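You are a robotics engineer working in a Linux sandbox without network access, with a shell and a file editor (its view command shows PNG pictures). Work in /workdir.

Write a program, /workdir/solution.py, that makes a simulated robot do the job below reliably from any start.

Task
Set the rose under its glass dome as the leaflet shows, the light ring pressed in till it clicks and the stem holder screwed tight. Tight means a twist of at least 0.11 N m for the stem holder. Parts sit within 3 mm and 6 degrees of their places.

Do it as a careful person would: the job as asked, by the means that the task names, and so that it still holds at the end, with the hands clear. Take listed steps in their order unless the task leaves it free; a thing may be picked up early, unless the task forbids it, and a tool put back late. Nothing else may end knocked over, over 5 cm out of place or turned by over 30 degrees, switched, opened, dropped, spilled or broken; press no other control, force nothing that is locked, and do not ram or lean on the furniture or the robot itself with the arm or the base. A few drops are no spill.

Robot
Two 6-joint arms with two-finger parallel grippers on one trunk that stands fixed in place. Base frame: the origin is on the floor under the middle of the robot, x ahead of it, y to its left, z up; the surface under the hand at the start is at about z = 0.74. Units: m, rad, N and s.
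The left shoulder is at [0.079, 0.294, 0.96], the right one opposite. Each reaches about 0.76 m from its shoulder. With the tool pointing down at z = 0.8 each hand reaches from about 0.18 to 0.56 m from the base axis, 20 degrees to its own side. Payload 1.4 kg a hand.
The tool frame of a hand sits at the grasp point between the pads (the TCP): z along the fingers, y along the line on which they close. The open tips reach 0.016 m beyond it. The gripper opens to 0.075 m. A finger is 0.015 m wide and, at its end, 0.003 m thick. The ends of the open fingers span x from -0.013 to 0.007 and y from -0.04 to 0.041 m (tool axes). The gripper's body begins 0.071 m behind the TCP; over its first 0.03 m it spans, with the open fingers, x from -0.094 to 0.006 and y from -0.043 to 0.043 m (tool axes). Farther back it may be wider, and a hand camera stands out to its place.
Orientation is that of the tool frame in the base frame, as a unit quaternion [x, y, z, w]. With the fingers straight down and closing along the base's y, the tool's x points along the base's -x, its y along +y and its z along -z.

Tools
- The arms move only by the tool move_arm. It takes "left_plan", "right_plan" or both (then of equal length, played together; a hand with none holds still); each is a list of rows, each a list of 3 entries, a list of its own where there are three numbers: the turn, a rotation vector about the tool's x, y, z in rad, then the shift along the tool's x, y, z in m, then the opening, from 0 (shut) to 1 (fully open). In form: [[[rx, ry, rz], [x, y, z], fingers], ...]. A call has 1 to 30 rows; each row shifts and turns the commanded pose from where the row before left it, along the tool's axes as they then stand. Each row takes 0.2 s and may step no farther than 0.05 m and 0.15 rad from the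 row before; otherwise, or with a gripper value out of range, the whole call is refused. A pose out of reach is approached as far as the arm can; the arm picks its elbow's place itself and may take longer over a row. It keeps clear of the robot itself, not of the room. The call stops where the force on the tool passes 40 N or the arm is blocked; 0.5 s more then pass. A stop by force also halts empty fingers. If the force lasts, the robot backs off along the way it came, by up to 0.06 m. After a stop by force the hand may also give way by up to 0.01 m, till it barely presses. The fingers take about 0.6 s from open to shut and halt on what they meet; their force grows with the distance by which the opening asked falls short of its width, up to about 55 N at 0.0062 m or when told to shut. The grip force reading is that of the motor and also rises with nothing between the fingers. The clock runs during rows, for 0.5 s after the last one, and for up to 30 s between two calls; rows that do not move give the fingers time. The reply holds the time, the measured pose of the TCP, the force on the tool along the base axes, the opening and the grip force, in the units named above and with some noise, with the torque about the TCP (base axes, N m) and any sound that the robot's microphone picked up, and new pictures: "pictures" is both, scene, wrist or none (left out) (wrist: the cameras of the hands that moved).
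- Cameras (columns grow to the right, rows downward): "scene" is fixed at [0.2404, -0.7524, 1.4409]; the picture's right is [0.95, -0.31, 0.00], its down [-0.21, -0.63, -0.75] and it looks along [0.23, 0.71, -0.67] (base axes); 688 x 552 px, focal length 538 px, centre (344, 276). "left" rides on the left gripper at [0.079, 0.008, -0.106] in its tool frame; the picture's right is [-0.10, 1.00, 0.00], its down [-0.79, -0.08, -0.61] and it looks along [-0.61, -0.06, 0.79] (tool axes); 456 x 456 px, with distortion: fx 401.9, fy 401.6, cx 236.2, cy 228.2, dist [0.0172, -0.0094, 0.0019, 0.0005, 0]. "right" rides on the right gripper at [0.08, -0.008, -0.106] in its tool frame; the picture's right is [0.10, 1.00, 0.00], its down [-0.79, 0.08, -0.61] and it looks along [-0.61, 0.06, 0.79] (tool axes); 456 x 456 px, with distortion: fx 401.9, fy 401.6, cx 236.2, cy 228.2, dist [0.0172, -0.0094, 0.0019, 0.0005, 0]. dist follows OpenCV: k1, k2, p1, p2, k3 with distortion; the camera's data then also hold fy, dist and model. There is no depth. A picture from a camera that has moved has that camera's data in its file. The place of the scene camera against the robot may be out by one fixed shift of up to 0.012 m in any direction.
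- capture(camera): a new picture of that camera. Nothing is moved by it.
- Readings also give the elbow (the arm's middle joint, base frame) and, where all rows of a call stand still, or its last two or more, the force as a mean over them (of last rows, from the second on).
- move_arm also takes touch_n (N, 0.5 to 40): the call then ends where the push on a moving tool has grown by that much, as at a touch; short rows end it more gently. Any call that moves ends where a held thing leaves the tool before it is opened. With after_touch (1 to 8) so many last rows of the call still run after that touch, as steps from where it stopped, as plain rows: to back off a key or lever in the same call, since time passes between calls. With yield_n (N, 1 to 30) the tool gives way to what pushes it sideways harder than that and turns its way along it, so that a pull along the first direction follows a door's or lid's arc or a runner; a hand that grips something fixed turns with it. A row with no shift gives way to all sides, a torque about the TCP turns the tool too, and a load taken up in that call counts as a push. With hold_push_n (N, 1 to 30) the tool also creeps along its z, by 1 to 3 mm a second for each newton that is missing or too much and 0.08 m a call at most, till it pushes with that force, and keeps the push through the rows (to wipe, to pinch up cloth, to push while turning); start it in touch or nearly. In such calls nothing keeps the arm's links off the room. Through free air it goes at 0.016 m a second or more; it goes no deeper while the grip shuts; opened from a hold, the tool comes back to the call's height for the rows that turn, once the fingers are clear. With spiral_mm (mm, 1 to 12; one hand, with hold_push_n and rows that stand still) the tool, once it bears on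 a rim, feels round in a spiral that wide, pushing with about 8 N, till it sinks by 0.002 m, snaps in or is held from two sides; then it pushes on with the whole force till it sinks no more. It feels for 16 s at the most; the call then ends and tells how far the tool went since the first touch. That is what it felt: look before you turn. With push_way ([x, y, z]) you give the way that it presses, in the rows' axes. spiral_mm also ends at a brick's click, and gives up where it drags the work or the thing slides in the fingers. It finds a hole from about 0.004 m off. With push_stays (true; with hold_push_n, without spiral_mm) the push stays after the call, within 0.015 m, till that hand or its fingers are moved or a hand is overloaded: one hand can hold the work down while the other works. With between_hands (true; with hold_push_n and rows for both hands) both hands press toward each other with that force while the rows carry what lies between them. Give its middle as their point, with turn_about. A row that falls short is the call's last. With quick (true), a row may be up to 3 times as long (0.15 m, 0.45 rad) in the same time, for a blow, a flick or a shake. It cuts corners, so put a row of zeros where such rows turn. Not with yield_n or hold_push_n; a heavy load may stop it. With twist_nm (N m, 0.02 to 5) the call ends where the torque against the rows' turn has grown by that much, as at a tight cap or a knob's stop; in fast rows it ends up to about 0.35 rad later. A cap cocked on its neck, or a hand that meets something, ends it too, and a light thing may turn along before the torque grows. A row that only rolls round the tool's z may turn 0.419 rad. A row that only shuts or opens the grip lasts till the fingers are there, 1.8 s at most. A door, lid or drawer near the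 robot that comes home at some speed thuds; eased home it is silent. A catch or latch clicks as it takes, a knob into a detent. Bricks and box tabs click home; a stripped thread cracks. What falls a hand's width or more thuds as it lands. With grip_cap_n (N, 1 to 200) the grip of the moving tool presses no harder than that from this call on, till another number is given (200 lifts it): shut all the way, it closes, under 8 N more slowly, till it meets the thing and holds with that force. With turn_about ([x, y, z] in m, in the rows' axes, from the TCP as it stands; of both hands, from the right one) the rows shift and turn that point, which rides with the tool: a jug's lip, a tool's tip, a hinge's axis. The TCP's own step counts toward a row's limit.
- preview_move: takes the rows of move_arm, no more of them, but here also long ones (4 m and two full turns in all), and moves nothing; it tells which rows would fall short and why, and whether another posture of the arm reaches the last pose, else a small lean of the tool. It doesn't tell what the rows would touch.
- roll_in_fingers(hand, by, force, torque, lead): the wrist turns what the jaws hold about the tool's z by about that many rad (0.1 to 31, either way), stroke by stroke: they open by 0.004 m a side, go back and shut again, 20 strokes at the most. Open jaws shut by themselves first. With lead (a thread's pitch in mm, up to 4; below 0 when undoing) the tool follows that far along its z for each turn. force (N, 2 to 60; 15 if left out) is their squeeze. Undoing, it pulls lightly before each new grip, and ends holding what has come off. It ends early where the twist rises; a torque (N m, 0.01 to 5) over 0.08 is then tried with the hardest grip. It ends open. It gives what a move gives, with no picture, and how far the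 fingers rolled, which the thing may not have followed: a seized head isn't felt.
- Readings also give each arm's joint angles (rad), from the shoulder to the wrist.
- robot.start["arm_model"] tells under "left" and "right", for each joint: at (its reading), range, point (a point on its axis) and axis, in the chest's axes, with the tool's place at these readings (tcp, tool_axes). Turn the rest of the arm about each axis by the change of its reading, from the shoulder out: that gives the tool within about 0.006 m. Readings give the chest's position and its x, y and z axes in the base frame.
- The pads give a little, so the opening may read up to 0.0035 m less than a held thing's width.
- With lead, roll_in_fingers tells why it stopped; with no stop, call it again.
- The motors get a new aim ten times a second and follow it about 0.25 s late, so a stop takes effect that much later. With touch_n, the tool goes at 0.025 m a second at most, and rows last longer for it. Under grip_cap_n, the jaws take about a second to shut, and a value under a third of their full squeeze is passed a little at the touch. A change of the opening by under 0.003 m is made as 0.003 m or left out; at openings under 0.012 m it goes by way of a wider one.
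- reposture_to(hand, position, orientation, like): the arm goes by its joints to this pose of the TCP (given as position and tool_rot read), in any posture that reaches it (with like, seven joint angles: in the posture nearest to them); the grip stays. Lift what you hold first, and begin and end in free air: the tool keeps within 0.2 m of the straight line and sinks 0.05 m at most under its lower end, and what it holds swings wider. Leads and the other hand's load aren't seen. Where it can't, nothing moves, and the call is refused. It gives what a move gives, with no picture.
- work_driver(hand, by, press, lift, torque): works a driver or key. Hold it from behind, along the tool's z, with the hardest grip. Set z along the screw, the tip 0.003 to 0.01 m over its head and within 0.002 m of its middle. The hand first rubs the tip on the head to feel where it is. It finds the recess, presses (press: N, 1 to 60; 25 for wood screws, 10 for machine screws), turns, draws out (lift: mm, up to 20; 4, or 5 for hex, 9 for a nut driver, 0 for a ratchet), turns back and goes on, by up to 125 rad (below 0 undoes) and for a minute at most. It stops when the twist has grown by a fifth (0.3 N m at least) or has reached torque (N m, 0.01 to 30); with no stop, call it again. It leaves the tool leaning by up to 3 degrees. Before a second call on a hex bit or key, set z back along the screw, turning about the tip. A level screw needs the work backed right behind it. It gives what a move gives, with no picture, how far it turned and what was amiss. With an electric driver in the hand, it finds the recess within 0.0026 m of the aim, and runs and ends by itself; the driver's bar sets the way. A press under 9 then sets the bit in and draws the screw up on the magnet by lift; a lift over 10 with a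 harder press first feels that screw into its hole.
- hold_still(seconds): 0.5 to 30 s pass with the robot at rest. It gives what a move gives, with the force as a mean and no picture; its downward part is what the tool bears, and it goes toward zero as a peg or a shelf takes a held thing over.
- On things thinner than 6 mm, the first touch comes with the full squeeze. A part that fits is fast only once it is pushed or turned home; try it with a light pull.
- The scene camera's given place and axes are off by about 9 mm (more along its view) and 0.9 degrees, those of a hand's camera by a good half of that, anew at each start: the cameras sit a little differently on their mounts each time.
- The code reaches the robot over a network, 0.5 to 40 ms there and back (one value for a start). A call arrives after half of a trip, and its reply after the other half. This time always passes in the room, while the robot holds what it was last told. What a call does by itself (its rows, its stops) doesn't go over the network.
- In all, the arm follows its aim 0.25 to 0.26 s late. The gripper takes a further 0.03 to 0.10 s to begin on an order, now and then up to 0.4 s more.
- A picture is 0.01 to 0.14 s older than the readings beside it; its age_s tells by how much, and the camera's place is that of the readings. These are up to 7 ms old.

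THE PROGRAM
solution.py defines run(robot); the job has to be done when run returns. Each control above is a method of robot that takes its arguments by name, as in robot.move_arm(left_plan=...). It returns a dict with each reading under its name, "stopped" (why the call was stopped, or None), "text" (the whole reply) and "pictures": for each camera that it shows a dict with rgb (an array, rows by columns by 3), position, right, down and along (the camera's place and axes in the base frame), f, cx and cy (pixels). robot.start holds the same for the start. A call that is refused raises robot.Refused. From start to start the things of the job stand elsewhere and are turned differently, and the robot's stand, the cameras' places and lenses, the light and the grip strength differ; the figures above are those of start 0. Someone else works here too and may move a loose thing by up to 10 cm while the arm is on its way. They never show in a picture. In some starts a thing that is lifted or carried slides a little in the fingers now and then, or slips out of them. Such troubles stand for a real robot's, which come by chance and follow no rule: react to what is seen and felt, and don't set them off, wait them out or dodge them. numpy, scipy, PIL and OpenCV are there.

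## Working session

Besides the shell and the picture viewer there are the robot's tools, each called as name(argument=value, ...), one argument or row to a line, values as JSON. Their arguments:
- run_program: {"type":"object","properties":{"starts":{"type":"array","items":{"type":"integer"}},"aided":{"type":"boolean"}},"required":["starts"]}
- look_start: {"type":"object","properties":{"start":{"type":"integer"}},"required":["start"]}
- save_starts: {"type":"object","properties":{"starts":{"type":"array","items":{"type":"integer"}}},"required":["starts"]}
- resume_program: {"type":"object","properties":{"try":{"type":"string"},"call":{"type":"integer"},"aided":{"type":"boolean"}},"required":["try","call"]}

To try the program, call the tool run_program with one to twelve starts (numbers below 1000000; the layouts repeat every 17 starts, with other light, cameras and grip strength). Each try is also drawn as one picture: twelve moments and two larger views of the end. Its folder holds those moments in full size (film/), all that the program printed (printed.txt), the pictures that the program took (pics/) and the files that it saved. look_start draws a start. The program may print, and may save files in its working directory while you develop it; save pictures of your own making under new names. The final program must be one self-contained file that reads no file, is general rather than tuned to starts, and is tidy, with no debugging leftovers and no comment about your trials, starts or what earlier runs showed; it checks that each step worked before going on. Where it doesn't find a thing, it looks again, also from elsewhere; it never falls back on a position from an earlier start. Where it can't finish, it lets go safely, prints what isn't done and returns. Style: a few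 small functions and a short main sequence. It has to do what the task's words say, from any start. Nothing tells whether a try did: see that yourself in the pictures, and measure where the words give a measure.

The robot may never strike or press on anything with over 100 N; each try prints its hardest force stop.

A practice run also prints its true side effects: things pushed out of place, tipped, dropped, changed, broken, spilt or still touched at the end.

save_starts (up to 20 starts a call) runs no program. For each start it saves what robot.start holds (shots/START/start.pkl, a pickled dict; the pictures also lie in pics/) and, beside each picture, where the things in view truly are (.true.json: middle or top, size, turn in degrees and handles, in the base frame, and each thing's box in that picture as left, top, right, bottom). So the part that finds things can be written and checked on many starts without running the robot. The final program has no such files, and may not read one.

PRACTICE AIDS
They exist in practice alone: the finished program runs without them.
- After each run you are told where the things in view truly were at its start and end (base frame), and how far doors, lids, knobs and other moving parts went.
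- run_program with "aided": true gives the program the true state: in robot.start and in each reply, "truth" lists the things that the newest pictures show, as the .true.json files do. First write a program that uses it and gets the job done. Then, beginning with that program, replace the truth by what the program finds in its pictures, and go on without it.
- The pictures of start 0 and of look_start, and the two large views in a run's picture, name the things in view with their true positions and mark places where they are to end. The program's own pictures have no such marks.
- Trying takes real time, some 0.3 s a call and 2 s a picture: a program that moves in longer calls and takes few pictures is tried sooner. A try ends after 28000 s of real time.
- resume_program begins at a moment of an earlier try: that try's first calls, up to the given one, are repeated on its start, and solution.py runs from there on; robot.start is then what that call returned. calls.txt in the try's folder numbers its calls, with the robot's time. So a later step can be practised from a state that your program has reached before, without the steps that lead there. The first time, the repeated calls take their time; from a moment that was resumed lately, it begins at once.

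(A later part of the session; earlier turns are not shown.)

```bash
cd /workdir && cat src/i_work.py
```

```text
# ---------------------------------------------------------------- handling the parts

def measure(views, thing, guess, spread, extra=(), behind=(), reaches=(14, 10, 6, 4, 3, 3)):
    """Fit a thing near a guess; the spread is along and about the base's axes. Soft things give in a grip."""
    frame, shaped, give = at(*apply(guess, thing.corners.mean(0))), guess, 0
    if thing.name in SOFT and isinstance(thing.carrier, Hand):
        squeeze = thing.grip.pose @ np.diag([0, 1, 0, 0]) @ inv(thing.grip.pose)
        shaped = guess @ (np.eye(4) + min(thing.carrier.width / thing.grip.width - 1, 0) * squeeze)
        give = 0.05 * inv(frame) @ guess @ squeeze @ inv(guess) @ frame
    shape = [(material, apply(inv(frame) @ shaped, corners)) for material, corners in thing.in_sight(guess) + list(extra)]
    fit = Fit(views, shape, frame, spread, reaches, behind, give)
    fit.pose, fit.drawn = fit.pose @ inv(frame) @ guess, fit.drawn @ inv(frame) @ shaped
    return fit


def check_hold(hand, seen=True):
    """Make sure that the fingers are as far apart as what they hold is wide."""
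    thing = hand.load
    narrowest = max(thing.grip.width - (0.007 if thing.name in SOFT else 0.003), 0.001)
    if not (seen and narrowest < hand.width < thing.grip.width + 0.003):
        thing.forget()
        hand.load = None
        raise Trouble(f"the {thing.name} is not in the fingers")


def review_hold(hand):
    """See how a thing lies in the fingers now."""
    check_hold(hand)
    thing, view = hand.load, hand.look()
    fit = measure([view], thing, thing.pose, (2, 2, 2, 2, 2, 8 if thing.name in SOFT else 1.5), reaches=(30, 20, 14, 10, 6, 4, 3, 3))
    note(thing.name + " in hand", view, fit, thing.pose)
    if fit.count > 25 and fit.share > 0.4:
        thing.offset = inv(hand.pose) @ fit.pose
    check_hold(hand, fit.count > 15 or not HANDLING[thing.name].gap)


def locate(bench, hand, thing, guess):
    """Make sure of where a thing lies, with the camera of the hand that is over it."""
    if thing.carrier:
        turned = inv(thing.pose) @ guess
        sight_part(bench, thing, hand)
        return thing.pose @ turned
    view = hand.look()
    stand = [(material, apply(inv(guess) @ thing.place.spot, corners)) for material, corners in thing.place.rest.stand]
    fit = measure([view], thing, guess, (5, 5, 2, 0.3, 0.3, 5), stand)
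    note(thing.name, view, fit, guess)
    if fit.share < 0.5 or fit.count < 25 or norm((fit.pose - guess) @ np.r_[thing.corners.mean(0), 1]) > 0.012:
        thing.forget()
        bench.study(view)
        raise Trouble(f"the {thing.name} is not where it was seen")
    return fit.pose


def pick(bench, thing, hand, grip, source):
    """Come over a thing, make sure of where it is, and lift it."""
    handling = HANDLING[thing.name]
    rise = handling.lift if thing.carrier else 0.03
    thing.tries[hand, grip] += 1
    bench.park(hand.other)
    hand.open(grip.opening)
    hover = at(z=0.035) @ source @ grip.pose
    bench.travel(hand, hand.solve(hover)[0])
    hand.settle(hover, 0.002)
    source = locate(bench, hand, thing, source)
    hand.slide(at(z=0.02) @ source @ grip.pose)
    if hand.lower(source @ grip.pose) > 0.007:
        raise Trouble(f"the fingers do not get down to the {thing.name}")
    if handling.gap and not thing.carrier:
        hand.pinch(handling.gap)
    else:
        hand.shut(handling.force)
    offset = inv(hand.pose) @ source
    thing.offset = at(y=-(offset @ grip.pose)[1, 3]) @ offset
    thing.carrier, thing.grip, thing.places, thing.lost, hand.load = hand, grip, [], False, thing
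    note_grip(hand)
    check_hold(hand)
    hand.rise(rise)
    (review_hold if handling.gap else check_hold)(hand)


def set_down(bench, thing, landing):
    """Put what a hand holds on the table."""
    hand = thing.carrier
    bench.park(hand.other)
    bench.travel(hand, hand.solve(at(z=0.025) @ landing @ inv(thing.offset))[0])
    review_hold(hand)
    hand.slide(at(z=0.012) @ landing @ inv(thing.offset))
    hand.lower(at(z=-0.001) @ landing @ inv(thing.offset), 12 if thing.name in HEAVY else 5)
    rest = min(thing.rests, key=lambda rest: abs(lean(rest.pose) - lean(landing)))
    facing = heading(thing.pose[:3, 2] if lean(rest.pose) > 1 else thing.pose[:3, 0])
    spot = at(*apply(thing.pose, inv(rest.pose)[:3, 3])) @ rz(facing)
    hand.open(thing.grip.opening)
    thing.last_seen, thing.carrier, hand.load = thing.pose, None, None
    hand.rise(0.035)
    thing.places = [Place(spot, rest, SURE + 5)]
    bench.study(hand.look())


def put_aside(bench, thing):
    """Put what a hand holds down wherever that is easy."""
    spots, _, merit = stopovers(bench, thing)
    marks = ease(thing.carrier, thing, spots, thing.grip, bench.obstacles(thing)) * merit[:, None]
    if not marks.any():
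        raise Trouble(f"no room to put down the {thing.name}")
    k, turned = np.unravel_index(marks.argmax(), marks.shape)
    set_down(bench, thing, spots[k] @ HANDLING[thing.name].turns[turned])


def draw_nearer(bench, thing):
    """Set the shut fingertips, held flat, on a thing that no grip reaches, and slide it towards the arm."""
    hand = min(bench.hands, key=lambda hand: norm(shoulder(hand.side) - thing.pose[:3, 3]))
    body, obstacles = thing.solids()[0], bench.obstacles(thing)
    inward = heading(shoulder(hand.side) - body.mean(0))
    tools = at(*body[:, :2].mean(0), body[:, 2].max()) @ pointing(inward + np.pi, 1.06) @ rz([-1.5, 1.5]) @ at(-0.002, 0, -0.013)
    q, room = hand.solve(tools)
    ease_of_reach = np.minimum(room, 10 * gaps(hand, q, 0, obstacles)[1])
    if ease_of_reach.max() < 0.02:
        raise Trouble(f"the {thing.name} is out of reach")
    ways = np.array([(np.cos(a), np.sin(a), 0) for a in inward + radians([0, -15, 15, -30, 30, -45, 45])])
    swept = thing.corners[::5] @ thing.pose[:3, :3].T + thing.pose[:3, 3] + ways[:, None, None] * [[[0.025]], [[0.05]], [[0.075]]]
    way = ways[np.minimum(obstacles.distance(swept).min((1, 2)), 0.012).argmax()]
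    touch = tools[ease_of_reach.argmax()]
    bench.park(hand.other)
    hand.open(0)
    bench.travel(hand, hand.solve(at(z=0.03) @ touch)[0])
    hand.settle(at(z=0.03) @ touch, 0.002)
    touch = at(*(locate(bench, hand, thing, thing.pose) - thing.pose)[:3, 3]) @ touch
    hand.lower(at(z=-0.008) @ touch, 2.5)
    start = hand.pose
    for k in range(15):
        hand.advance(at(*0.005 * k * way) @ start, at(*0.005 * (k + 1) * way) @ start)
    hand.rise(0.035)
    thing.last_seen, thing.places = at(*0.07 * way) @ thing.pose, []


def make_reachable(bench, thing):
    """Move the part that keeps the hands from a thing, or else the thing itself."""
    loose = [other for other in bench.known(thing) if other.name in ORDER[:-1] and not other.carrier and access(bench, other) > 0.02]
    blocker = max(loose, key=lambda other: access(bench, thing, other), default=None)
    if not blocker or access(bench, thing, blocker) < 0.03:
        return draw_nearer(bench, thing)
    spots, merit = free_spots(bench, blocker, 5)
    for other, distance in ((thing, 0.25), (bench.plinth, 0.22)):
        merit *= np.minimum(norm(spots[:, :3, 3] - other.pose[:3, 3], axis=1) / distance, 1) ** 3
    best = np.argsort(norm(spots[:, :3, 3] - blocker.pose[:3, 3], axis=1) - merit)[:15]
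    set_down(bench, blocker, bring(bench, blocker, spots[best] @ pose(blocker.place.spot[:3, :3], (0, 0, 0)) @ blocker.place.rest.pose))


def bring(bench, thing, goals):
    """Get a thing into a hand that can take it to one of some poses; gives that pose."""
    for _ in range(10):
        bench.find(thing)
        if thing.carrier not in bench.hands and access(bench, thing) < 0.02:
            log("unreachable", thing.name)
            make_reachable(bench, thing)
            continue
        hand, grip, source, landing, final = plan(bench, thing, goals)
        log("plan", thing.name, hand.name, HANDLING[thing.name].grips.index(grip), np.degrees(np.pi - lean(grip.pose)).round(), landing[:2, 3], final)
        if not hand.load:
            pick(bench, thing, hand, grip, source)
        elif final:
            return landing
        else:
            set_down(bench, thing, landing)
    raise Trouble(f"the {thing.name} could not be brought near")
```

```bash
cd /workdir && cat src/j_build.py src/k_main.py; cat build.sh dev/full.py; cat s r t
```

```text
# ---------------------------------------------------------------- building on the plinth

def sight_plinth(bench, view):
    """Fit the plinth in a view, with the ring and the holder once they are in and as long as they are plain to see."""
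    plinth, things = bench.plinth, bench.things
    marks = [things[name] for name in ("ring", "holder") if sits(bench, things[name])][:1 if things["sprig"].carrier is plinth else 2]
    built = [(material, apply(mark.offset, corners)) for mark in marks for material, corners in mark.shape]
    hiding = [solid for thing in bench.known(*marks, things["dome"]) if thing.carrier for solid in thing.solids()
              if thing.name != "moss" or len(marks) < 2]
    fit = measure([view], plinth, plinth.pose, (4, 4, 2, 0.3, 0.3, 3), built, hiding)
    note("plinth", view, fit, plinth.pose)
    return fit.pose if fit.count * fit.share > 22 else None


def sight_round(bench, part, hand, wanted):
    """So many views of a part on or over the plinth, each set right by the plinth that it shows.

    The first is the hand's own; the other hand's camera looks from where it is, then goes round for more.
    """
    plinth, views, eyes = bench.plinth, [], []
    for k, looker in enumerate([hand] + [hand.other] * 4):
        if k > 1 or k == 1 and is_parked(looker):
            target = (apply(part.pose, (0, 0, 0.01)) + apply(plinth.pose, (0, 0, 0.03))) / 2
            with suppress(Trouble):
                bench.travel(looker, bench.viewpoint(looker, target, 0.27 if part.name == "dome" else 0.22, eyes, 0.55))
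        view = looker.look()
        seen = sight_plinth(bench, view)
        if seen is not None and looker is hand:
            plinth.place.spot = seen
        if seen is not None and (looker is not hand or part.name != "rose"):  # its own camera can't see the stem
            view.pose = plinth.pose @ inv(seen) @ view.pose
            views.append(view)
        if looker is not hand or views:
            eyes.append(view.pose[:3, 3])
        if len(views) == wanted:
            return views
    plinth.forget()
    bench.study(view)
    raise Trouble("the plinth is not where it was seen")


def refit(part, views):
    """Measure how a part lies in the fingers or on the plinth; tells whether the views show it."""
    def best(guesses, spread):
        return max((measure(views, part, guess, spread) for guess in guesses), key=lambda fit: fit.count * fit.share)

    held = isinstance(part.carrier, Hand)
    tilt = 2 if held or part.name == "rose" else 0.05
    fit = best([at(*depth * views[0].pose[:3, 2]) @ part.pose for depth in (0, -0.005, 0.005)],
               (3, 3, 3, tilt, tilt, 8 if part.name in SOFT else 0.4))
    if fit.share < 0.45 and not held:
        steps = np.random.default_rng(0).normal(size=(30, 6)) * (0.008, 0.008, 0.005, 0.1, 0.1, 0.2)
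        astray = best([part.pose @ nudge(step) for step in steps], (6, 6, 6, 10, 10, 15))
        fit = astray if astray.count * astray.share > 2 * fit.count * fit.share else fit
    for view in views: note(part.name + " part", view, fit, part.pose)
    shown = fit.count >= 25 and fit.count * fit.share >= 12
    if shown:
        part.offset = inv(part.carrier.pose) @ fit.pose
    return shown


def sight_part(bench, part, hand, wanted=2):
    """Measure a part against the plinth; gives the views."""
    views = sight_round(bench, part, hand, wanted)
    if not refit(part, views):
        if part.carrier is bench.plinth:
            part.forget()
        raise Trouble(f"the {part.name} is not where it should be")
    return views


def tool_over(bench, part, goal, height):
    """The tool's pose at which the part that it holds is so high over a goal on the plinth."""
    return at(z=height) @ bench.plinth.pose @ goal @ inv(part.offset)


def line_up(bench, part, goal, height):
    """Work off the arm's sideways play, which the readings miss, if the hand's camera sees the plinth."""
    hand, gain, miss = part.carrier, 0.7, np.zeros(3)
    hand.lower(tool_over(bench, part, goal, height))
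    for _ in range(8):
        view = hand.look()
        seen, across = sight_plinth(bench, view), view.pose[:3, 0] * (1, 1, 0)
        if seen is None:
            return
        shift = across * (across @ apply(seen - bench.plinth.pose, (0, 0, 0.05)))
        bench.plinth.place.spot = at(*shift) @ bench.plinth.place.spot
        last, miss = miss, hand.miss(tool_over(bench, part, goal, height))
        log("line", miss * 1e3)
        if norm(miss[:2]) < 0.0007:
            return
        gain *= 0.6 if last @ miss < 0 else 1
        hand.shift(gain * miss)


def start_by_sight(bench, part, goal):
    """Start a part into its seat whose light grip gives no feel; tells whether it is seen to be in."""
    hand, handling = part.carrier, HANDLING[part.name]
    hand.lower(tool_over(bench, part, goal, handling.entry - 0.002), handling.push, 0.002)
    for side in (1, 1, -1, -1, -1, -1, 1, 1) if handling.gap else ():
        hand.shift(0.0015 * side * hand.pose[:3, 1] - (0, 0, 0.0004))
    hand.lower(tool_over(bench, part, goal, handling.entry - 0.008), handling.push, 1)
    review_hold(hand)
    sight_part(bench, part, hand)
    miss = (part.pose - bench.plinth.pose @ goal)[:3, 3]
    log("started", mm(inv(bench.plinth.pose @ goal) @ part.pose), true_rel(part.name))
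    started = miss[2] < handling.entry - 0.0035 and norm(miss[:2]) < 0.0045
    if started:
        hand.slide(at(*miss) @ tool_over(bench, part, goal, 0), within=0.002)
    return started


def push_home(bench, part, goal):
    """Lower a part into its seat; tells whether it got there."""
    hand, handling = part.carrier, HANDLING[part.name]
    left = hand.lower(tool_over(bench, part, goal, 0), handling.push, handling.entry)
    if 0.003 < left < handling.entry - 0.005:
        left = hand.lower(tool_over(bench, part, goal, 0), handling.push, 1)
    log("down", mm(inv(bench.plinth.pose @ goal) @ part.pose), hand.force, true_rel(part.name))
    return left < max(handling.proud + 0.0035, handling.entry / 3)


PROBES = np.array([(0, 0), (1.5, 0), (-0.8, 1.3), (-0.8, -1.3), (0.9, 1.6), (-1.8, 0), (0.9, -1.6)]) / 1000


def hover(bench, part, goal, height):
    """Bring a held part to a height straight over its goal, measure it there and set it right."""
    hand = part.carrier
    if hand.miss(tool_over(bench, part, goal, height))[2] > 0.003:
        hand.rise(hand.miss(tool_over(bench, part, goal, height))[2])
    else:
        hand.lower(tool_over(bench, part, goal, height))
    hand.play([])
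    sight_part(bench, part, hand)
    log("miss", mm(inv(bench.plinth.pose @ goal) @ part.pose), true_rel(part.name))
    hand.settle(tool_over(bench, part, goal, height), 0.002)


def seat(bench, part, goal):
    """Line up what a hand holds and lower it to a pose on the plinth; where it catches, try a little aside."""
    hand, handling, light = part.carrier, HANDLING[part.name], part.name in ("sprig", "rose")
    bench.park(hand.other)
    bench.travel(hand, hand.solve(tool_over(bench, part, goal, handling.lift))[0])
    review_hold(hand)
    hand.slide(tool_over(bench, part, goal, handling.lift), within=0.002)
    for height in handling.stages:
        hover(bench, part, goal, height)
    for x, y in PROBES * (0.4 if light else 1):
        aside = at(x, y) @ goal
        line_up(bench, part, aside, handling.entry + 0.004)
        if (not light or start_by_sight(bench, part, aside)) and push_home(bench, part, aside):
            return
        check_hold(hand)
        hover(bench, part, goal, handling.stages[-1])
    raise Trouble(f"the {part.name} did not go in")


def leave(bench, part, offset):
    """Count what a hand holds as part of the plinth."""
    part.carrier.load = None
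    part.carrier, part.offset = bench.plinth, offset


def sits(bench, part, proud=0.0, askew=4):
    """Whether a part is in its seat, or at most so far above it."""
    if part.carrier is not bench.plinth:
        return False
    miss = min(inv(HANDLING[part.name].seat @ HANDLING[part.name].turns) @ part.offset, key=lambda T: -T[0, 0])
    return (norm(miss[:2, 3]) < 0.0045 and miss[2, 3] < proud + 0.002 and lean(miss) < radians(6)
            and abs(heading(miss[:3, 0])) < radians(askew if len(HANDLING[part.name].turns) < 3 else 8))


def clicked(hand):
    return any(word in str(hand.heard) for word in ("snap", "click"))


def press_ring(bench, ring):
    """Push the ring home with the two fingertips; if it does not click, take it out again."""
    hand = ring.fitter
    tool = pose(hand.pose[:3, :3], (0, 0, 0))
    tips = apply(tool, FINGERTIP)
    weights = np.exp(-(tips[:, 2] - tips[:, 2].min()) / 0.001)
    touch = at(*apply(bench.plinth.pose, (0, 0, 0.038)) - (*weights @ tips[:, :2] / weights.sum(), tips[:, 2].min())) @ tool
    hand.open(0.046)
    hand.settle(at(z=0.02) @ touch, 0.002)
    hand.lower(at(z=0.003) @ touch)
    while not clicked(hand) and hand.force[2] < 34 and hand.pose[2, 3] > touch[2, 3] - 0.012:
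        hand.shift(np.r_[0.2 * (touch - hand.pose)[:2, 3], -0.001])
        trace(hand, touch, 0.001)
    log("press", hand.heard, hand.force, (hand.pose - touch)[:3, 3] * 1e3)
    hand.slide(at(z=0.03) @ touch, within=0.004)
    if not clicked(hand):
        sight_part(bench, ring, hand)
        bring(bench, ring, ring.pose[None])
        raise Trouble("the ring did not click")
    ring.offset = HANDLING["ring"].seat


def stroke(bench, hand):
    """The longest clockwise run of turns through which a hand can take the holder on its stud."""
    holder, handling = bench.things["holder"], HANDLING["holder"]
    axis = at(*(bench.plinth.pose @ handling.seat)[:3, 3])
    free = np.tile(ease(hand, holder, axis, FLANGE_GRIP, bench.obstacles(holder)) > 0.1, 2)
    run = max(np.split(np.arange(len(free)), np.flatnonzero(np.diff(free)) + 1), key=lambda run: free[run].sum())
    if free[run].sum() < 5:
        raise Trouble("no room to turn the holder")
    return radians(15 * run[::-1])


def twist(hand, centre, angles, idle):
    """Turn what the fingers hold clockwise about an upright axis; tells whether it has come tight.

    `idle` gathers the torques that are read while it runs freely.
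    """
    def step(angle):
        nonlocal tool
        last, tool = tool, at(*centre) @ rz(angle) @ at(*-centre) @ tool
        hand.advance(last, at(*0.5 * (last - hand.pose)[:2, 3]) @ tool)
        return hand.reply[hand.name + "_wrist_torque"][2]

    tool = hand.pose
    for angle in np.diff(angles):
        idle.append(step(angle))
        if idle[-1] > np.median(idle) + 0.13:
            more = [step(-0.04) for _ in range(3)]
            log("rise", idle[-1], more, np.median(idle))
            if np.mean(more) > np.median(idle) + 0.16:
                return True
    return False


def screw_holder(bench, holder):
    """Screw the holder down by its flange, stroke by stroke, until the twist rises."""
    hand, angles, idle = holder.fitter, stroke(bench, holder.fitter), [0.03] * 5
    for _ in range(int(40 / np.ptp(angles)) + 2):
        now = heading((hand.pose @ inv(FLANGE_GRIP.pose))[:3, 0])
        now = np.clip(now + 2 * np.pi * np.round((angles.mean() - now) / (2 * np.pi)), angles[-1], angles[0])
        hand.open(FLANGE_GRIP.opening)
        hand.follow(hand.solve(at(*holder.pose[:3, 3] + (0, 0, 0.012)) @ rz(np.linspace(now, angles[0], 10)) @ FLANGE_GRIP.pose)[0])
        sight_part(bench, holder, hand, 1)
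        hand.lower(at(*holder.pose[:3, 3]) @ rz(angles[0]) @ FLANGE_GRIP.pose)
        hand.shut(40)
        if not sits(bench, holder, 0.001):
            hand.lower(at(z=-0.006) @ hand.pose, 3, 1)
        tight = twist(hand, holder.pose[:3, 3], angles, idle)
        log("stroke", np.round(np.array(idle[-len(angles) + 1:]) * 100).astype(int), mm(holder.offset)[:3], true_rel("holder"))
        if tight:
            hand.open(FLANGE_GRIP.opening)
            hand.rise(0.035)
            bench.study(hand.look())
            sight_part(bench, holder, hand, 1)
            return
    raise Trouble("the holder does not come tight")


def place(bench, part):
    """Fetch a part and put it into its seat; the holder is given its first turns."""
    site = level(bench.plinth.pose)
    goal = inv(site) @ bring(bench, part, site[None] @ HANDLING[part.name].seat)
    hand = part.fitter = part.carrier
    hand.heard.clear()
    if part.name == "holder":
        angles = stroke(bench, hand)
        seat(bench, part, inv(bench.plinth.pose) @ at(*(bench.plinth.pose @ goal)[:3, 3]) @ rz(angles[0]))
        leave(bench, part, at(*apply(inv(bench.plinth.pose), part.pose[:3, 3])))
        bench.park(hand.other)
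        twist(hand, part.pose[:3, 3], angles, [0.03] * 5)
    else:
        seat(bench, part, goal)
        leave(bench, part, goal)
        hand.open(part.grip.opening)
        hand.rise(0.03)


def inspect(bench, part):
    """Measure a part that was put in, and the light ones that it may have shifted; in doubt, from the other side too."""
    earlier = [bench.things[name] for name in {"rose": ["sprig"], "dome": ["sprig", "rose"]}.get(part.name, [])]
    for hand in (part.fitter, part.fitter.other):
        views = sight_part(bench, part, hand)
        for other in earlier:
            other.done = not refit(other, views) or sits(bench, other, askew=6)
            log(other.name, "again", mm(other.offset), other.done, true_rel(other.name))
        if sits(bench, part) and all(other.done for other in earlier):
            return
        log("DOUBT", part.name, mm(inv(HANDLING[part.name].seat) @ part.offset), true_rel(part.name))
        bench.park(hand)


def install(bench, part):
    """Put a part in its seat, make it fast and check it; what covers the seat is taken off first."""
    bench.find(bench.plinth)
    if not part.carrier:
        bench.confirm(bench.things["dome"])  # the one thing that is tall enough to be in the arms' way
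    for later in (bench.things[name] for name in ORDER[:ORDER.index(part.name):-1]):
        if later.carrier is bench.plinth:
            later.done = False
            bring(bench, later, later.pose[None])
            put_aside(bench, later)
    if not sits(bench, part, HANDLING[part.name].proud):
        place(bench, part)
    {"ring": press_ring, "holder": screw_holder}.get(part.name, inspect)(bench, part)
    part.done = sits(bench, part)
    log("SAT", part.name, mm(inv(HANDLING[part.name].seat) @ part.offset), part.done, true_rel(part.name))
    if not part.done:
        raise Trouble(f"the {part.name} does not sit right")


def move_plinth(bench, plinth):
    """Stand the plinth where the hands can reach all its seats."""
    for name in ["plinth"] + ORDER:
        bench.find(bench.things[name])
    if not plinth.carrier:
        bench.confirm(bench.things["dome"])
    sites = choose_site(bench)
    if np.abs(inv(plinth.pose) @ sites - np.eye(4)).max((1, 2)).min() > 0.01 or plinth.carrier:
        site = bring(bench, plinth, sites)
        set_down(bench, plinth, site)
        bench.confirm(plinth)
        if not alike(plinth.place, site, 0):
            raise Trouble("the plinth does not stand as planned")


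def back_off(bench):
    """After a step that went wrong: see what the hands still hold, and lift them straight up and clear."""
    for hand in bench.hands:
        with suppress(Trouble):
            if hand.load:
                check_hold(hand)
        with suppress(Trouble):
            if hand.load:
                body = np.vstack(hand.load.solids())
                hand.rise(max(read(bench.obstacles().layers[0], body).max() - body[:, 2].min(), 0.015) + 0.015)
            else:
                hand.open(max(hand.width + 0.012, 0.04))
                if least_gap(hand, hand.q, bench.obstacles()) < 0.02:
                    hand.rise(0.03)


def persist(bench, step, thing):
    """Try a step until it has worked; if it keeps failing, with a fresh grip."""
    for attempt in range(8):
        try:
            for hand in bench.hands:
                if hand.load and (hand.load is not thing or attempt % 3 == 2):
                    put_aside(bench, hand.load)
            return step(bench, thing)
        except Trouble as trouble:
            print(f"Trying again: {trouble}")
            log("AGAIN", trouble)
            back_off(bench)
    raise Trouble(f"the {thing.name} could not be put in its place")


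def clear_away(bench):
    """End with empty hands, clear of the work."""
    for hand in bench.hands:
        with suppress(Trouble):
            if hand.load:
                put_aside(bench, hand.load)
        with suppress(Trouble):
            bench.park(hand)



def run(robot):
    bench = Bench(robot)
    parts = [bench.things[name] for name in ORDER]
    try:
        persist(bench, lambda bench, plinth: bench.survey(), bench.plinth)
        persist(bench, move_plinth, bench.plinth)
        for _ in range(2 * len(parts)):
            if not all(part.done for part in parts):
                persist(bench, install, next(part for part in parts if not part.done))
    except (Trouble, robot.Refused) as trouble:
        print(f"Giving up: {trouble}")
    finally:
        clear_away(bench)
    undone = [part.name for part in parts if not part.done]
    print("Not done: " + ", ".join(undone) if undone else "The rose stands under its dome.")
#!/bin/sh
# usage: build.sh [dev main]  -> solution.py (no argument: the final program)
cd /workdir
if [ -n "$1" ]; then cat src/*.py dev/hook.py "$1" > solution.py; else python strip.py; fi
python -m py_compile solution.py


_run, _persist = run, persist
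def persist(bench, step, thing):
    SPY[0].bench = bench
    _persist(bench, step, thing)
    if step.__name__ == "<lambda>": report(bench)
    freeze(bench, "survey" if step.__name__ == "<lambda>" else thing.name)
_find = Bench.find
def find(self, thing):
    try: _find(self, thing)
    except Trouble as e:
        SPY[0].futile = SPY[0].__dict__.get("futile", 0) + 1; log("FUTILE", e, true_rel(thing.name) if thing.name in ORDER else "")
        raise RuntimeError("futile search")
Bench.find = find
def run(robot):
    robot = SPY[0] = Spy(robot); robot.Refused = robot.r.Refused
    try: _run(robot)
    except Exception: log("Error", traceback.format_exc()[-500:].replace("\n", "|"))
    robot.capture(camera="scene"); log("END", *[f"{n}={true_rel(n)}" for n in ORDER])
#!/bin/sh
# usage: ./s run  -> overview of all starts
for d in /workdir/runs/$1*; do echo "== $(basename $d)"; grep -a "AGAIN\|TROUBLE\|END\|Error\|!!\|File " $d/log.txt | grep -av "'snap'\|!! move_arm stopped" | sed 's/array//g; s/np.float64//g; s/[][(),'"'"']//g; s/T://g; s/; the commanded.*//; s/stopped in row [0-9]* //' | tr -s ' ' | cut -c1-${2:-210} | awk '{k=$0; sub(/^[0-9]+ [0-9]+s /,"",k); if(k!=p)print; p=k}'; done
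#!/bin/sh
# usage: ./r RUN_startS from to [width] -> compact log lines between two call numbers
sed 's/array//g; s/np.float64//g; s/[][(),'"'"']//g; s/\. / /g; s/; the commanded.*//' /workdir/runs/$1/log.txt | tr -s ' ' | awk -v a=$2 -v b=$3 '$1>=a && $1<=b && !/^[0-9]+ [0-9]+s !! move_arm stopped/ {$2=""; print}' | cut -c1-${4:-130}
#!/bin/sh
awk -v a=$2 -v b=$3 '$1>=a && $1<=b' /workdir/runs/$1/trace.txt | sed 's/[][]//g' | tr -s ' '
```

```bash
cd /workdir && cat dev/hook.py dev/off.py dev/show.py sub.py strip.py; cat tmp/u9.py tmp/u7.py tmp/q6.py; nproc
```

```text
# ================================================================ DEV ONLY
import pickle, time, os, sys, traceback
np.set_printoptions(precision=2, suppress=True, linewidth=200)
_log = open("log.txt", "a")
_print = print
def print(*a, **k):
    if "file" in k: _print(*a, **k)
    elif not str(a[0]).startswith("Trying"): log("TROUBLE" if "rose stands" not in a[0] else "DONE", *a)
TRUE = dict(plinth='marble plinth', dome='glass dome', ring='light ring', moss='moss cushion', sprig='leaf sprig', rose='rose head', holder='stem holder', plate='name plate')
class Spy:
    """Counts calls, remembers truth."""
    def __init__(s, robot, n=0):
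        s.r, s.n, s.start, s.truth = robot, n, robot.start, {}
        s.take(robot.start)
    def take(s, o):
        for t in o.get("truth") or []: s.truth[t["name"]] = t
        s.clock = o.get("clock", getattr(s, "clock", 0))
    def __getattr__(s, k):
        f = getattr(s.r, k)
        def g(**a):
            s.n += 1
            o = f(**a); s.take(o); s.last = o
            if k != "capture":
                extra = {x: o[x] for x in o if "sound" in x or "heard" in x}
                if o.get("stopped") or extra or "short" in o["text"]: log("!!", k, o.get("stopped"), extra, [l[:160] for l in o["text"].split("\n") if "short" in l])
            return o
        return g
SPY = [None]
def log(*a):
    print(f"[{SPY[0].n} {SPY[0].clock:.0f}s]", *a, file=_log, flush=True)
def mm(T):
    v = step_of(T); return np.r_[v[:3] * 1e3, np.degrees(v[3:])].round(1)
def keep(view, tag, **more):
    o = view.hand.other
    pickle.dump(dict(name=view.hand.name, q=view.q, width=view.width, trim=view.hand.trim.copy(), pose=view.pose, other=(o.q, o.width), other_trim=o.trim.copy(),
                     picture=SPY[0].last["pictures"][view.hand.name], truth=dict(SPY[0].truth), **more), open(f"{tag}.pkl", "wb"))
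_look = Hand.look
def look(self):
    v = _look(self); v.n = SPY[0].n; keep(v, f"v{v.n:04d}"); return v
Hand.look = look
def freeze(bench, tag):
    """Pickle the bench as plain state (classes by name)."""
    class P(pickle.Pickler):
        def persistent_id(s, o):
            if isinstance(o, Spy): return "robot"
            if isinstance(o, type) and globals().get(o.__name__) is o: return o.__name__
    with open(f"{tag}.bench", "wb") as f: P(f).dump((bench, SPY[0].n, SPY[0].truth))
    log("frozen", tag)
def thaw(path, robot):
    class U(pickle.Unpickler):
        def persistent_load(s, k): return robot if k == "robot" else globals()[k]
    with open(path, "rb") as f: bench, n, truth = U(f).load()
    if robot is not None: robot.n, robot.truth = n, truth
    for name, new in make_things().items():
        old = bench.things[name]
        for p in old.places + [old.__dict__.get("home")]:
            if p and not any(p.rest is r for r in new.rests): p.rest = new.rests[[r is p.rest for r in old.rests].index(True)]
        if name == "plate" and old.places and not old.__dict__.get("home") and old.places[0].rest.stand: old.home = old.places[0]
        old.__dict__.update({k: v for k, v in new.__dict__.items() if k not in old.__dict__ or k in ("shape", "rests", "corners", "radius", "height")})
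    for h in bench.hands: h.__dict__.setdefault('heard', [])
    return bench
def report(bench):
    T = SPY[0].truth; line = ""
    for n, th in bench.things.items():
        if not th.known: line += f" {n}:NONE"; continue
        t = T.get(TRUE.get(n, n)); c = apply(th.pose, (0, 0, {"rose": .0425, "holder": .017}.get(n, 0)))
        line += f" {n[:6]}:" + ("%d,%d" % tuple(((c[:2] - t["centre"][:2]) * 1e3).round()) if t else "?")
        if th.places: line += "(%d/%d)" % (th.place.belief, sorted([0] + [p.belief for p in th.places])[-2])
    log(line)
def note(what, view, fit, guess):
    d = np.r_[(fit.pose[:3, 3] - guess[:3, 3]) * 1e3, mm(fit.pose @ inv(guess))[3:]].round(1)
    log(f"  v{view.n} {view.hand.name[0]} {what}: {d} n={fit.count} s={fit.share:.2f} w={fit.whole:.2f}")
    pickle.dump((fit.drawn, view.pose), open(f"f{view.n:04d}_{what.split()[0]}.pkl", "wb"))
def note_grip(hand):
    log("  grip", hand.load.name, "w %.1f" % (hand.width * 1e3), "F", hand.reply[hand.name + "_gripper_force"], "off", mm(hand.load.offset @ hand.load.grip.pose))
_trace = open("trace.txt", "a")
def trace(hand, T, step):
    print(SPY[0].n, "%.1f" % (step * 1e3), ((hand.pose[:3, 3] - T[:3, 3]) * 1e3).round(1), mm(hand.pose @ inv(T))[3:], np.array(hand.reply.get(hand.name + "_mean force", hand.force)).round(1), file=_trace, flush=True)
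def true_rel(name):
    """Truth of a part in the plinth's frame."""
    T = SPY[0].truth
    if TRUE[name] not in T: return None
    p, t = T["marble plinth"], T[TRUE[name]]
    c = apply(inv(at(*p["centre"][:2], TABLE) @ rz(radians(p["yaw"]))), np.array(t["centre"])) * 1e3
    return "T:%.0f,%.0f y%d t%s z%d-%d" % (c[0], c[1], (t["yaw"] - p["yaw"]) % 360, t.get("tilt"), *np.round((np.array(t.get("foot_top_z", [0, 0])) - TABLE) * 1e3))
def begin(robot, runs, tag):
    """The frozen bench that belongs to the moment at which a try was resumed."""
    robot = SPY[0] = Spy(robot); s = os.getcwd().split("start")[-1]
    bench = thaw(f"/workdir/runs/{runs}_start{s}/{tag}.bench", robot)
    for p in bench.things["plate"].places:
        if p.spot[:2, 1] @ backwards(bench.top) < 0: p.spot = p.spot @ rz(np.pi)
    return bench

def steps(bench, names):
    try:
        for name in names:
            persist(bench, move_plinth if name == "plinth" else install, bench.things[name]); freeze(bench, name)
    except Trouble as e: log("TROUBLE", e)
    except Exception: log(traceback.format_exc())
"""Offline helpers: exec the sources, rebuild kept views."""
import sys,glob,pickle,time; sys.path.insert(0,'/workdir')
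exec(''.join(open(f).read() for f in sorted(glob.glob('/workdir/src/*.py'))))
from tools import load,truth,save,sheet,zoom
np.set_printoptions(precision=2,suppress=True,linewidth=180)
class FakeRobot:
    def __init__(s,start=0): s.start=load(start%17)
def pair(r):
    H={n:Hand(r,n) for n in('left','right')}; H['left'].other,H['right'].other=H['right'],H['left']; return H
def kept(path,hands=None,trim=True):
    o=pickle.load(open(path,'rb'))
    hands=hands or pair(FakeRobot()); h=hands[o['name']]
    h.other.q,h.other.width=o.get('other',(np.array([.6*h.other.side,-.3,.4,-.1,0,0]),.075))
    if trim and 'other_trim' in o: h.other.trim=o['other_trim'].copy()
    h.q,h.width=o['q'],o['width']
    if trim: h.trim=o['trim'].copy()
    v=View(h,o['picture']); v.raw=o['picture']['rgb']; v.truth=o['truth']; v.o=o
    return v
def mm(T):
    v=step_of(T); return np.r_[v[:3]*1e3,np.degrees(v[3:])]
def crop(v,centre,half,k,draw=(),flip=True):
    """Zoomed crop round a world point; draw: list of (pixels, colour)."""
    c=np.round(v.project(np.array(centre,float))).astype(int) if len(centre)==3 else np.array(centre)
    M=np.array([[k,0,-(c[0]-half)*k],[0,k,-(c[1]-half)*k]],float)
    im=cv2.warpAffine(v.raw,M,(int(2*half*k),int(2*half*k)),flags=cv2.INTER_CUBIC)
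    for uv,col in draw:
        for p in np.atleast_2d(uv)@M[:,:2].T+M[:,2]:
            if np.abs(p).max()<5000: cv2.circle(im,(int(round(p[0])),int(round(p[1]))),1,col,-1 if k>3 else 0)
    return np.ascontiguousarray(im[::-1,::-1]) if flip else im
def overlay(v,T,shape,reach=3):
    pts,n,tg,ok,_=match_shape(v,T,shape,reach); uv=v.project(apply(T,pts))
    return [(uv[ok],(0,255,255)),(uv[~ok],(255,0,255))]
def survey(s,run='007'):
    d=f'/workdir/runs/{run}_start{s}'; T,start=pickle.load(open(d+'/truth.pkl','rb')); trims,place=pickle.load(open(d+'/trim.pkl','rb'))
    r=FakeRobot(); r.start=start; hands=pair(r)
    for n in hands: hands[n].trim=trims[n]
    fs=[f for p in ('sl','cl','sr','cr') for f in sorted(glob.glob(d+f'/{p}[0-9].pkl'))]
    return [kept(f,hands,False) for f in fs],T,np.r_[np.array(place[:2])-T['marble plinth']['centre'][:2],0]
def best_views(vs,P,n=3):
    """Views that show the points clear of the fingers, nearest first."""
    out=[]
    for v in vs:
        uv=v.project(P)
        if v.sees(uv).all(): out.append((norm(v.pose[:3,3]-P.mean(0)),v))
    return [v for d,v in sorted(out,key=lambda x:x[0])[:n]]
_h=open('/workdir/dev/hook.py').read()
exec(_h[_h.index('TRUE ='):_h.index('SPY = [None]')]); exec(_h[_h.index('def thaw'):_h.index('def report')])
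def views_of(run,bench=None,last=9999):
    """All kept views of a run; with a bench, under its trims."""
    fs=[f for f in sorted(glob.glob(f'/workdir/runs/{run}/v0*.pkl')+glob.glob(f'/workdir/runs/{run}/v[1-9]*.pkl')) if int(f[-8:-4])<=last]; out=[]
    for f in fs:
        H=pair(FakeRobot())
        if bench:
            for h in bench.hands: H[h.name].trim=h.trim
        v=kept(f,H,not bench); v.n=int(f[-8:-4]); out.append(v)
    return out
"""show.py run n[:what] ... -> tmp/a.png with the fitted outlines"""
exec(open('/workdir/dev/off.py').read())
run=sys.argv[1]; ims=[]; things=make_things(); args=sys.argv[2:]; half,k,cols=120,1.4,4
if args[0].startswith('@'): half,k,cols=eval(args.pop(0)[1:])
for a in args:
    n,*what=a.split(':'); v=kept(f'/workdir/runs/{run}/v{int(n):04d}.pkl'); draw=[]; c=(228,228)
    for w in what:
        bare=w.endswith('-'); w=w.rstrip('-')
        T,v.pose=pickle.load(open(f'/workdir/runs/{run}/f{int(n):04d}_{w}.pkl','rb'))
        if not bare: draw+=overlay(v,T,things[w].shape)
        c=np.round(v.project(apply(T,things[w].corners.mean(0)))).astype(int)
    ims.append(crop(v,c,half if what else 228,k if what else k*half/228,draw))
save('/workdir/tmp/a.png',sheet(ims,cols))
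def sub(path, old, new):
    path='/workdir/'+path; s=open(path).read(); assert s.count(old)==1,(path,old,s.count(old)); open(path,'w').write(s.replace(old,new))
def between(path, a, b, new):
    path='/workdir/'+path; s=open(path).read(); i=s.index(a); j=s.index(b,i) if b else len(s); open(path,'w').write(s[:i]+new+s[j:])
"""Build the final program: the sources without the logging lines."""
import glob, re
s = "".join(open(f).read() for f in sorted(glob.glob("/workdir/src/*.py")))
s = re.sub(r"^ *(for view in views: )?(log|note|note_grip|trace)\(.*\n", "", s, flags=re.M)
s = s.replace("        self.drawn = strained(x)\n", "")
s = s.replace("fit.pose, fit.drawn = fit.pose @ inv(frame) @ guess, fit.drawn @ inv(frame) @ shaped", "fit.pose = fit.pose @ inv(frame) @ guess")
s = re.sub(r"\n+(# -{20,}|def |class )", r"\n\n\n\1", s)
assert not re.search(r"\b(drawn|true_rel|SPY)\b", s)
open("/workdir/solution.py", "w").write(s)
exec(open('/workdir/dev/off.py').read())
for run in ('050_start42','050_start45'):
    ims=[]; pl=make_things()['plinth']; print(run)
    for v in views_of(run,None,110):
        if v.hand.name!='right': continue
        t=v.truth['marble plinth']; P=np.array(t['centre']); shape=pl.lying(pl.rests[0]); out=[]
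        for p in blobs(v,shape):
            f=Fit([v],shape,rough_spot(v,shape,p,pl.radius,360),(30,30,20,5,5,12),(14,10,6,4,3))
            if f.count>20: out.append('n%d s%.2f w%.2f c%.2f yaw%d'%(f.count,f.share,f.whole,coloured(v,f.pose,*shape[2]),np.degrees(heading(f.pose[:3,0]))))
        if out or v.n>65: print(' ',v.n,t['yaw'],'d%.2f'%norm(v.pose[:3,3]-P),out)
        if v.n>65 and len(ims)<6: ims.append(crop(v,P,100,1.25))
    save(f'/workdir/tmp/a{run[-2:]}.png',sheet(ims,6))
save('/workdir/tmp/a.png',np.vstack([cv2.imread(f'/workdir/tmp/a{n}.png')[...,::-1] for n in (42,45)]))
exec(open('/workdir/dev/off.py').read())
for run,tag,first,name in (('049_start7','dome',1340,'plate'),('048_start5','dome',1100,'plate'),('049_start23','ring',268,'moss'),('049_start13','sprig',905,'rose'),('049_start13','ring',267,'moss'),('049_start16','holder',753,'sprig')):
    b=thaw(f'/workdir/runs/{run}/{tag}.bench',None); th=b.things[name]; th.forget(); print(run,name)
    for f in sorted(glob.glob(f'/workdir/runs/{run}/v*.pkl')):
        n=int(f[-8:-4])
        if n<first: continue
        v=kept(f); t=v.truth[TRUE[name]]; t0=time.time(); track(v,th,b.known(th))
        if th.places: print('  ',n,t['centre'],t['yaw'],t.get('tilt'),th.known,[(th.rests.index(p.rest) if 0 else [r is p.rest for r in th.rests].index(True),*mm(p.spot)[[0,1,5]].round().astype(int).tolist(),round(p.belief)) for p in th.places],'%.1fs'%(time.time()-t0))
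        if n>first+75 and th.known: break
    if th.known:
        goals=level(b.plinth.pose)[None]@HANDLING[name].seat
        try:
            for k in range(4):
                t0=time.time(); acc=access(b,th); h,g,src,land,fin=plan(b,th,goals); print('   plan acc %.2f'%acc,h.name,HANDLING[name].grips.index(g),'tilt at source %.0f landing %.0f'%(180-np.degrees(lean(src@g.pose)),180-np.degrees(lean(land@g.pose))),mm(land)[:3],'lean %.0f'%np.degrees(lean(land)),fin,'%.0fs'%(time.time()-t0))
                if fin: break
                rest=min(th.rests,key=lambda r:abs(lean(r.pose)-lean(land)))
                th.places=[Place(at(*apply(land,inv(rest.pose)[:3,3]))@rz(heading(land[:3,2] if lean(rest.pose)>1 else land[:3,0])),rest,100)]
        except Trouble as e: print('   ',e)
exec(open('/workdir/dev/off.py').read())
def simulate(b):
    out=[]
    for n in ['plinth']+ORDER:
        th=b.things[n]; txt=n[:3]+':'
        if not th.known: out.append(txt+'unknown'); continue
        try:
            goals=choose_site(b) if n=='plinth' else b.plinth.pose[None]@HANDLING[n].seat
            for k in range(6):
                if access(b,th)<.02:
                    txt+='DRAG,'; h=min(b.hands,key=lambda h:norm(shoulder(h.side)-th.pose[:3,3])); w=(shoulder(h.side)-th.pose[:3,3])[:2]; th.place.spot=at(*.07*w/norm(w))@th.place.spot; continue
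                h,g,src,land,fin=plan(b,th,goals); e=ease(h,th,src,g,b.obstacles(th))[0]; e2=ease(h,th,land,g,b.obstacles(th))[0]
                txt+='%s%d(%d,%d)'%(h.name[0],HANDLING[n].grips.index(g),e*10,e2*10)
                if fin and n!='plinth': th.carrier,th.offset=b.plinth,inv(b.plinth.pose)@land; break
                rest=min(th.rests,key=lambda r:abs(lean(r.pose)-lean(land)))
                th.places=[Place(at(*apply(land,inv(rest.pose)[:3,3]))@rz(heading(land[:3,2] if lean(rest.pose)>1 else land[:3,0])),rest,100)]
                if fin: txt+='%.2f,%.2f'%tuple(land[:2,3]); break
        except Trouble as e: txt+=str(e)
        out.append(txt)
    return out
for p in sys.argv[1:]:
    t=time.time(); print(p.split('/')[-2][4:],*simulate(thaw(p,None)),'%.0fs'%(time.time()-t),flush=True)
2
```

View /workdir/tmp/b.png

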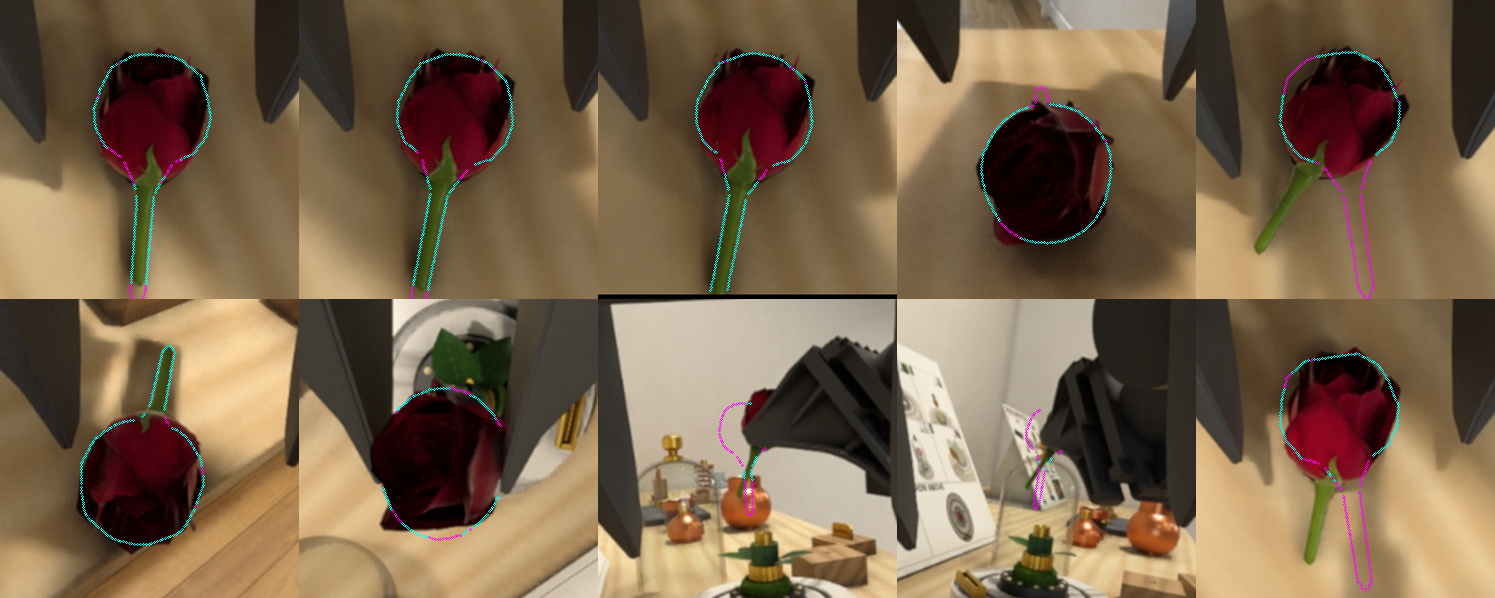

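```bash
cd /workdir && ./r 050_start36 760 1100 150 | grep -v "plinth:" | head -90; python tmp/u9.py 2>&1 | head -70
```

```text
761  v760 r sprig part: -1.7 0.8 1.7 0.6 0.5 0.1 n=163 s=0.73 w=0.69
761  v761 l sprig part: -1.7 0.8 1.7 0.6 0.5 0.1 n=163 s=0.73 w=0.69
761  started 0 0.2 17 0.7 1.4 3.3 T:00 y2 t3 z74-93
774  down -0.7 0.3 0.3 0.1 0 -0.5 -0.5 -1.1 0.6 T:00 y359 t3 z59-75
779  v778 r sprig part: 0.3 -0.5 -0.9 0 0 0.9 n=195 s=0.64 w=0.94
779  v779 l sprig part: 0.3 -0.5 -0.9 0 0 0.9 n=195 s=0.64 w=0.94
779  SAT sprig -0.5 0.1 -0.9 0 0 -179.1 True T:00 y0 t0 z59-74
779  frozen sprig
784  plan rose right 3 90.0 0.36 0.09 False
789  v789 r rose: 4.3 -0.3 1.1 0.1 0.1 -1.3 n=117 s=0.67 w=0.99
803  grip rose w 35.3 F 4.1 off 1.1 0 -1.1 0.5 -0.2 -0.5
804  plan rose right 3 90.0 0.36 0.09 False
806  AGAIN the rose is not in the fingers
819  plan rose left 9 62.0 0.45 -0.09 True
826  v826 l rose: 8.6 -4.2 -4.1 -0 0 -9.5 n=114 s=0.55 w=1.00
844  grip rose w 32.4 F 3.6 off -1.2 0 -1 0.4 -0.1 -0.1
844  AGAIN the rose is not in the fingers
861  plan rose left 10 68.0 0.44 -0.09 True
866  v866 l rose: 16.8 -5.5 -5 -0 0 -16.3 n=126 s=0.61 w=0.97
882  grip rose w 32.4 F 4.2 off 0.8 0 -1 0.7 0.3 0.1
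882  AGAIN the rose is not in the fingers
899  plan rose left 11 74.0 0.45 -0.09 True
904  v904 l rose: 16.3 -7.2 -5.7 -0 0 -16.7 n=137 s=0.69 w=0.91
919  grip rose w 32.4 F 3.3 off -0.7 0 -0.9 0.4 0.1 -0
919  AGAIN the rose is not in the fingers
936  plan rose right 5 55.0 0.45 -0.09 True
942  v942 r rose: -8.5 11 -3.3 0 -0 8.8 n=113 s=0.73 w=0.99
956  grip rose w 33.5 F 5.8 off -0 0 0.2 0.2 -0.2 -0.1
958  plan rose right 5 55.0 0.45 -0.09 True
962  v962 r rose in hand: -0.4 0.5 -1.7 -0.2 -0.2 0.6 n=53 s=0.53 w=0.65
977  v972 l rose part: 13.6 -1.7 1.3 -0.4 -2.1 -0.6 n=13 s=0.10 w=0.74
977  v977 l rose part: 13.6 -1.7 1.3 -0.4 -2.1 -0.6 n=13 s=0.10 w=0.74
977  AGAIN the rose is not where it should be
986  v986 r rose in hand: 6.9 -2 -2 -1.6 0.7 -6.1 n=56 s=0.56 w=0.66
1010  plan rose left 8 56.0 0.45 -0.09 True
1019  v1019 l rose: -5.7 -6.7 0.7 0 -0 3.9 n=72 s=0.35 w=1.00
1019  AGAIN the rose is not where it was seen
1031  plan rose right 6 45.0 0.45 -0.09 True
1038  v1038 r rose: 0.5 17 -2.8 -0 0 6.2 n=95 s=0.66 w=0.99
1038  AGAIN the rose is not where it was seen
1047  plan rose left 7 50.0 0.45 -0.09 True
1052  v1052 l rose: -3.7 2.7 -1 0 -0 4.6 n=60 s=0.30 w=0.99
1052  AGAIN the rose is not where it was seen
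1054  TROUBLE Giving up: the rose could not be put in its place
1056  TROUBLE Not done: rose dome plate
1057  END ring=T:00 y246 t0 z24-37 moss=T:-1-1 y256 t0 z24-48 holder=T:00 y40 t0 z48-82 sprig=T:00 y0 t0 z59-74 rose=T:231-39 y180 t73 z-23-52 dome=T:
050_start42
  43 121.0 d0.73 ['n21 s0.12 w0.63 c0.40 yaw-28']
  49 121.0 d0.59 ['n52 s0.83 w0.28 c0.40 yaw82']
  61 121.0 d0.61 ['n54 s0.69 w0.32 c0.00 yaw17']
  64 121.0 d0.69 ['n32 s0.08 w1.00 c0.00 yaw-50']
  66 121.0 d0.84 ['n29 s0.10 w0.68 c0.40 yaw-86']
  69 121.0 d0.40 []
  71 121.0 d0.46 ['n133 s0.89 w0.40 c0.40 yaw-175']
  73 121.0 d0.44 ['n44 s0.25 w0.43 c0.57 yaw130']
  75 121.0 d0.61 []
  78 121.0 d0.46 ['n151 s0.90 w0.55 c0.40 yaw106']
  80 121.0 d0.51 []
  83 121.0 d0.40 []
  85 121.0 d0.46 ['n130 s0.90 w0.39 c0.40 yaw138']
  87 121.0 d0.43 ['n38 s0.25 w0.37 c0.40 yaw142']
  89 121.0 d0.61 []
  92 121.0 d0.46 ['n150 s0.89 w0.55 c0.40 yaw88']
  94 121.0 d0.51 []
  97 121.0 d0.40 []
  99 121.0 d0.46 ['n131 s0.90 w0.39 c0.40 yaw155']
  101 121.0 d0.43 ['n51 s0.31 w0.38 c0.57 yaw129']
  103 121.0 d0.61 []
  106 121.0 d0.46 ['n153 s0.91 w0.55 c0.40 yaw109']
  108 121.0 d0.51 []
050_start45
  42 69.0 d0.69 ['n23 s0.10 w0.54 c0.40 yaw87']
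  48 69.0 d0.55 ['n63 s0.62 w0.41 c0.40 yaw118']
  52 69.0 d0.56 ['n22 s0.17 w0.35 c0.40 yaw-175']
  54 69.0 d0.53 ['n22 s0.13 w0.60 c0.40 yaw-78']
  58 69.0 d0.47 ['n22 s0.28 w0.28 c0.40 yaw81']
  60 69.0 d0.59 ['n51 s0.54 w0.37 c0.57 yaw109']
  68 69.0 d0.38 []
  70 69.0 d0.43 ['n169 s0.61 w0.75 c0.38 yaw70']
  72 69.0 d0.41 ['n110 s0.71 w0.43 c0.40 yaw-140']
  74 69.0 d0.57 ['n119 s0.64 w0.86 c0.25 yaw68']
  77 69.0 d0.43 ['n22 s0.08 w0.75 c0.40 yaw109', 'n137 s0.65 w0.66 c0.35 yaw140']
  79 69.0 d0.47 ['n87 s0.51 w0.59 c0.50 yaw70']
  82 69.0 d0.38 []
  84 69.0 d0.43 ['n161 s0.66 w0.65 c0.40 yaw-127', 'n25 s0.15 w0.59 c0.25 yaw178']
  86 69.0 d0.41 ['n107 s0.72 w0.42 c0.40 yaw71']
  88 69.0 d0.57 ['n111 s0.61 w0.82 c0.28 yaw104']
  91 69.0 d0.43 ['n24 s0.08 w0.76 c0.40 yaw97', 'n128 s0.63 w0.64 c0.40 yaw79']
  93 69.0 d0.47 ['n65 s0.47 w0.48 c0.30 yaw156']
  96 69.0 d0.38 []
  98 69.0 d0.43 ['n157 s0.66 w0.63 c0.40 yaw-128', 'n24 s0.15 w0.60 c0.30 yaw173']
  100 69.0 d0.41 ['n101 s0.70 w0.41 c0.40 yaw48']
  102 69.0 d0.57 ['n103 s0.59 w0.79 c0.20 yaw126']
  105 69.0 d0.43 ['n27 s0.09 w0.82 c0.35 yaw107', 'n137 s0.67 w0.64 c0.40 yaw78']
  107 69.0 d0.47 ['n90 s0.54 w0.59 c0.75 yaw70']
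```

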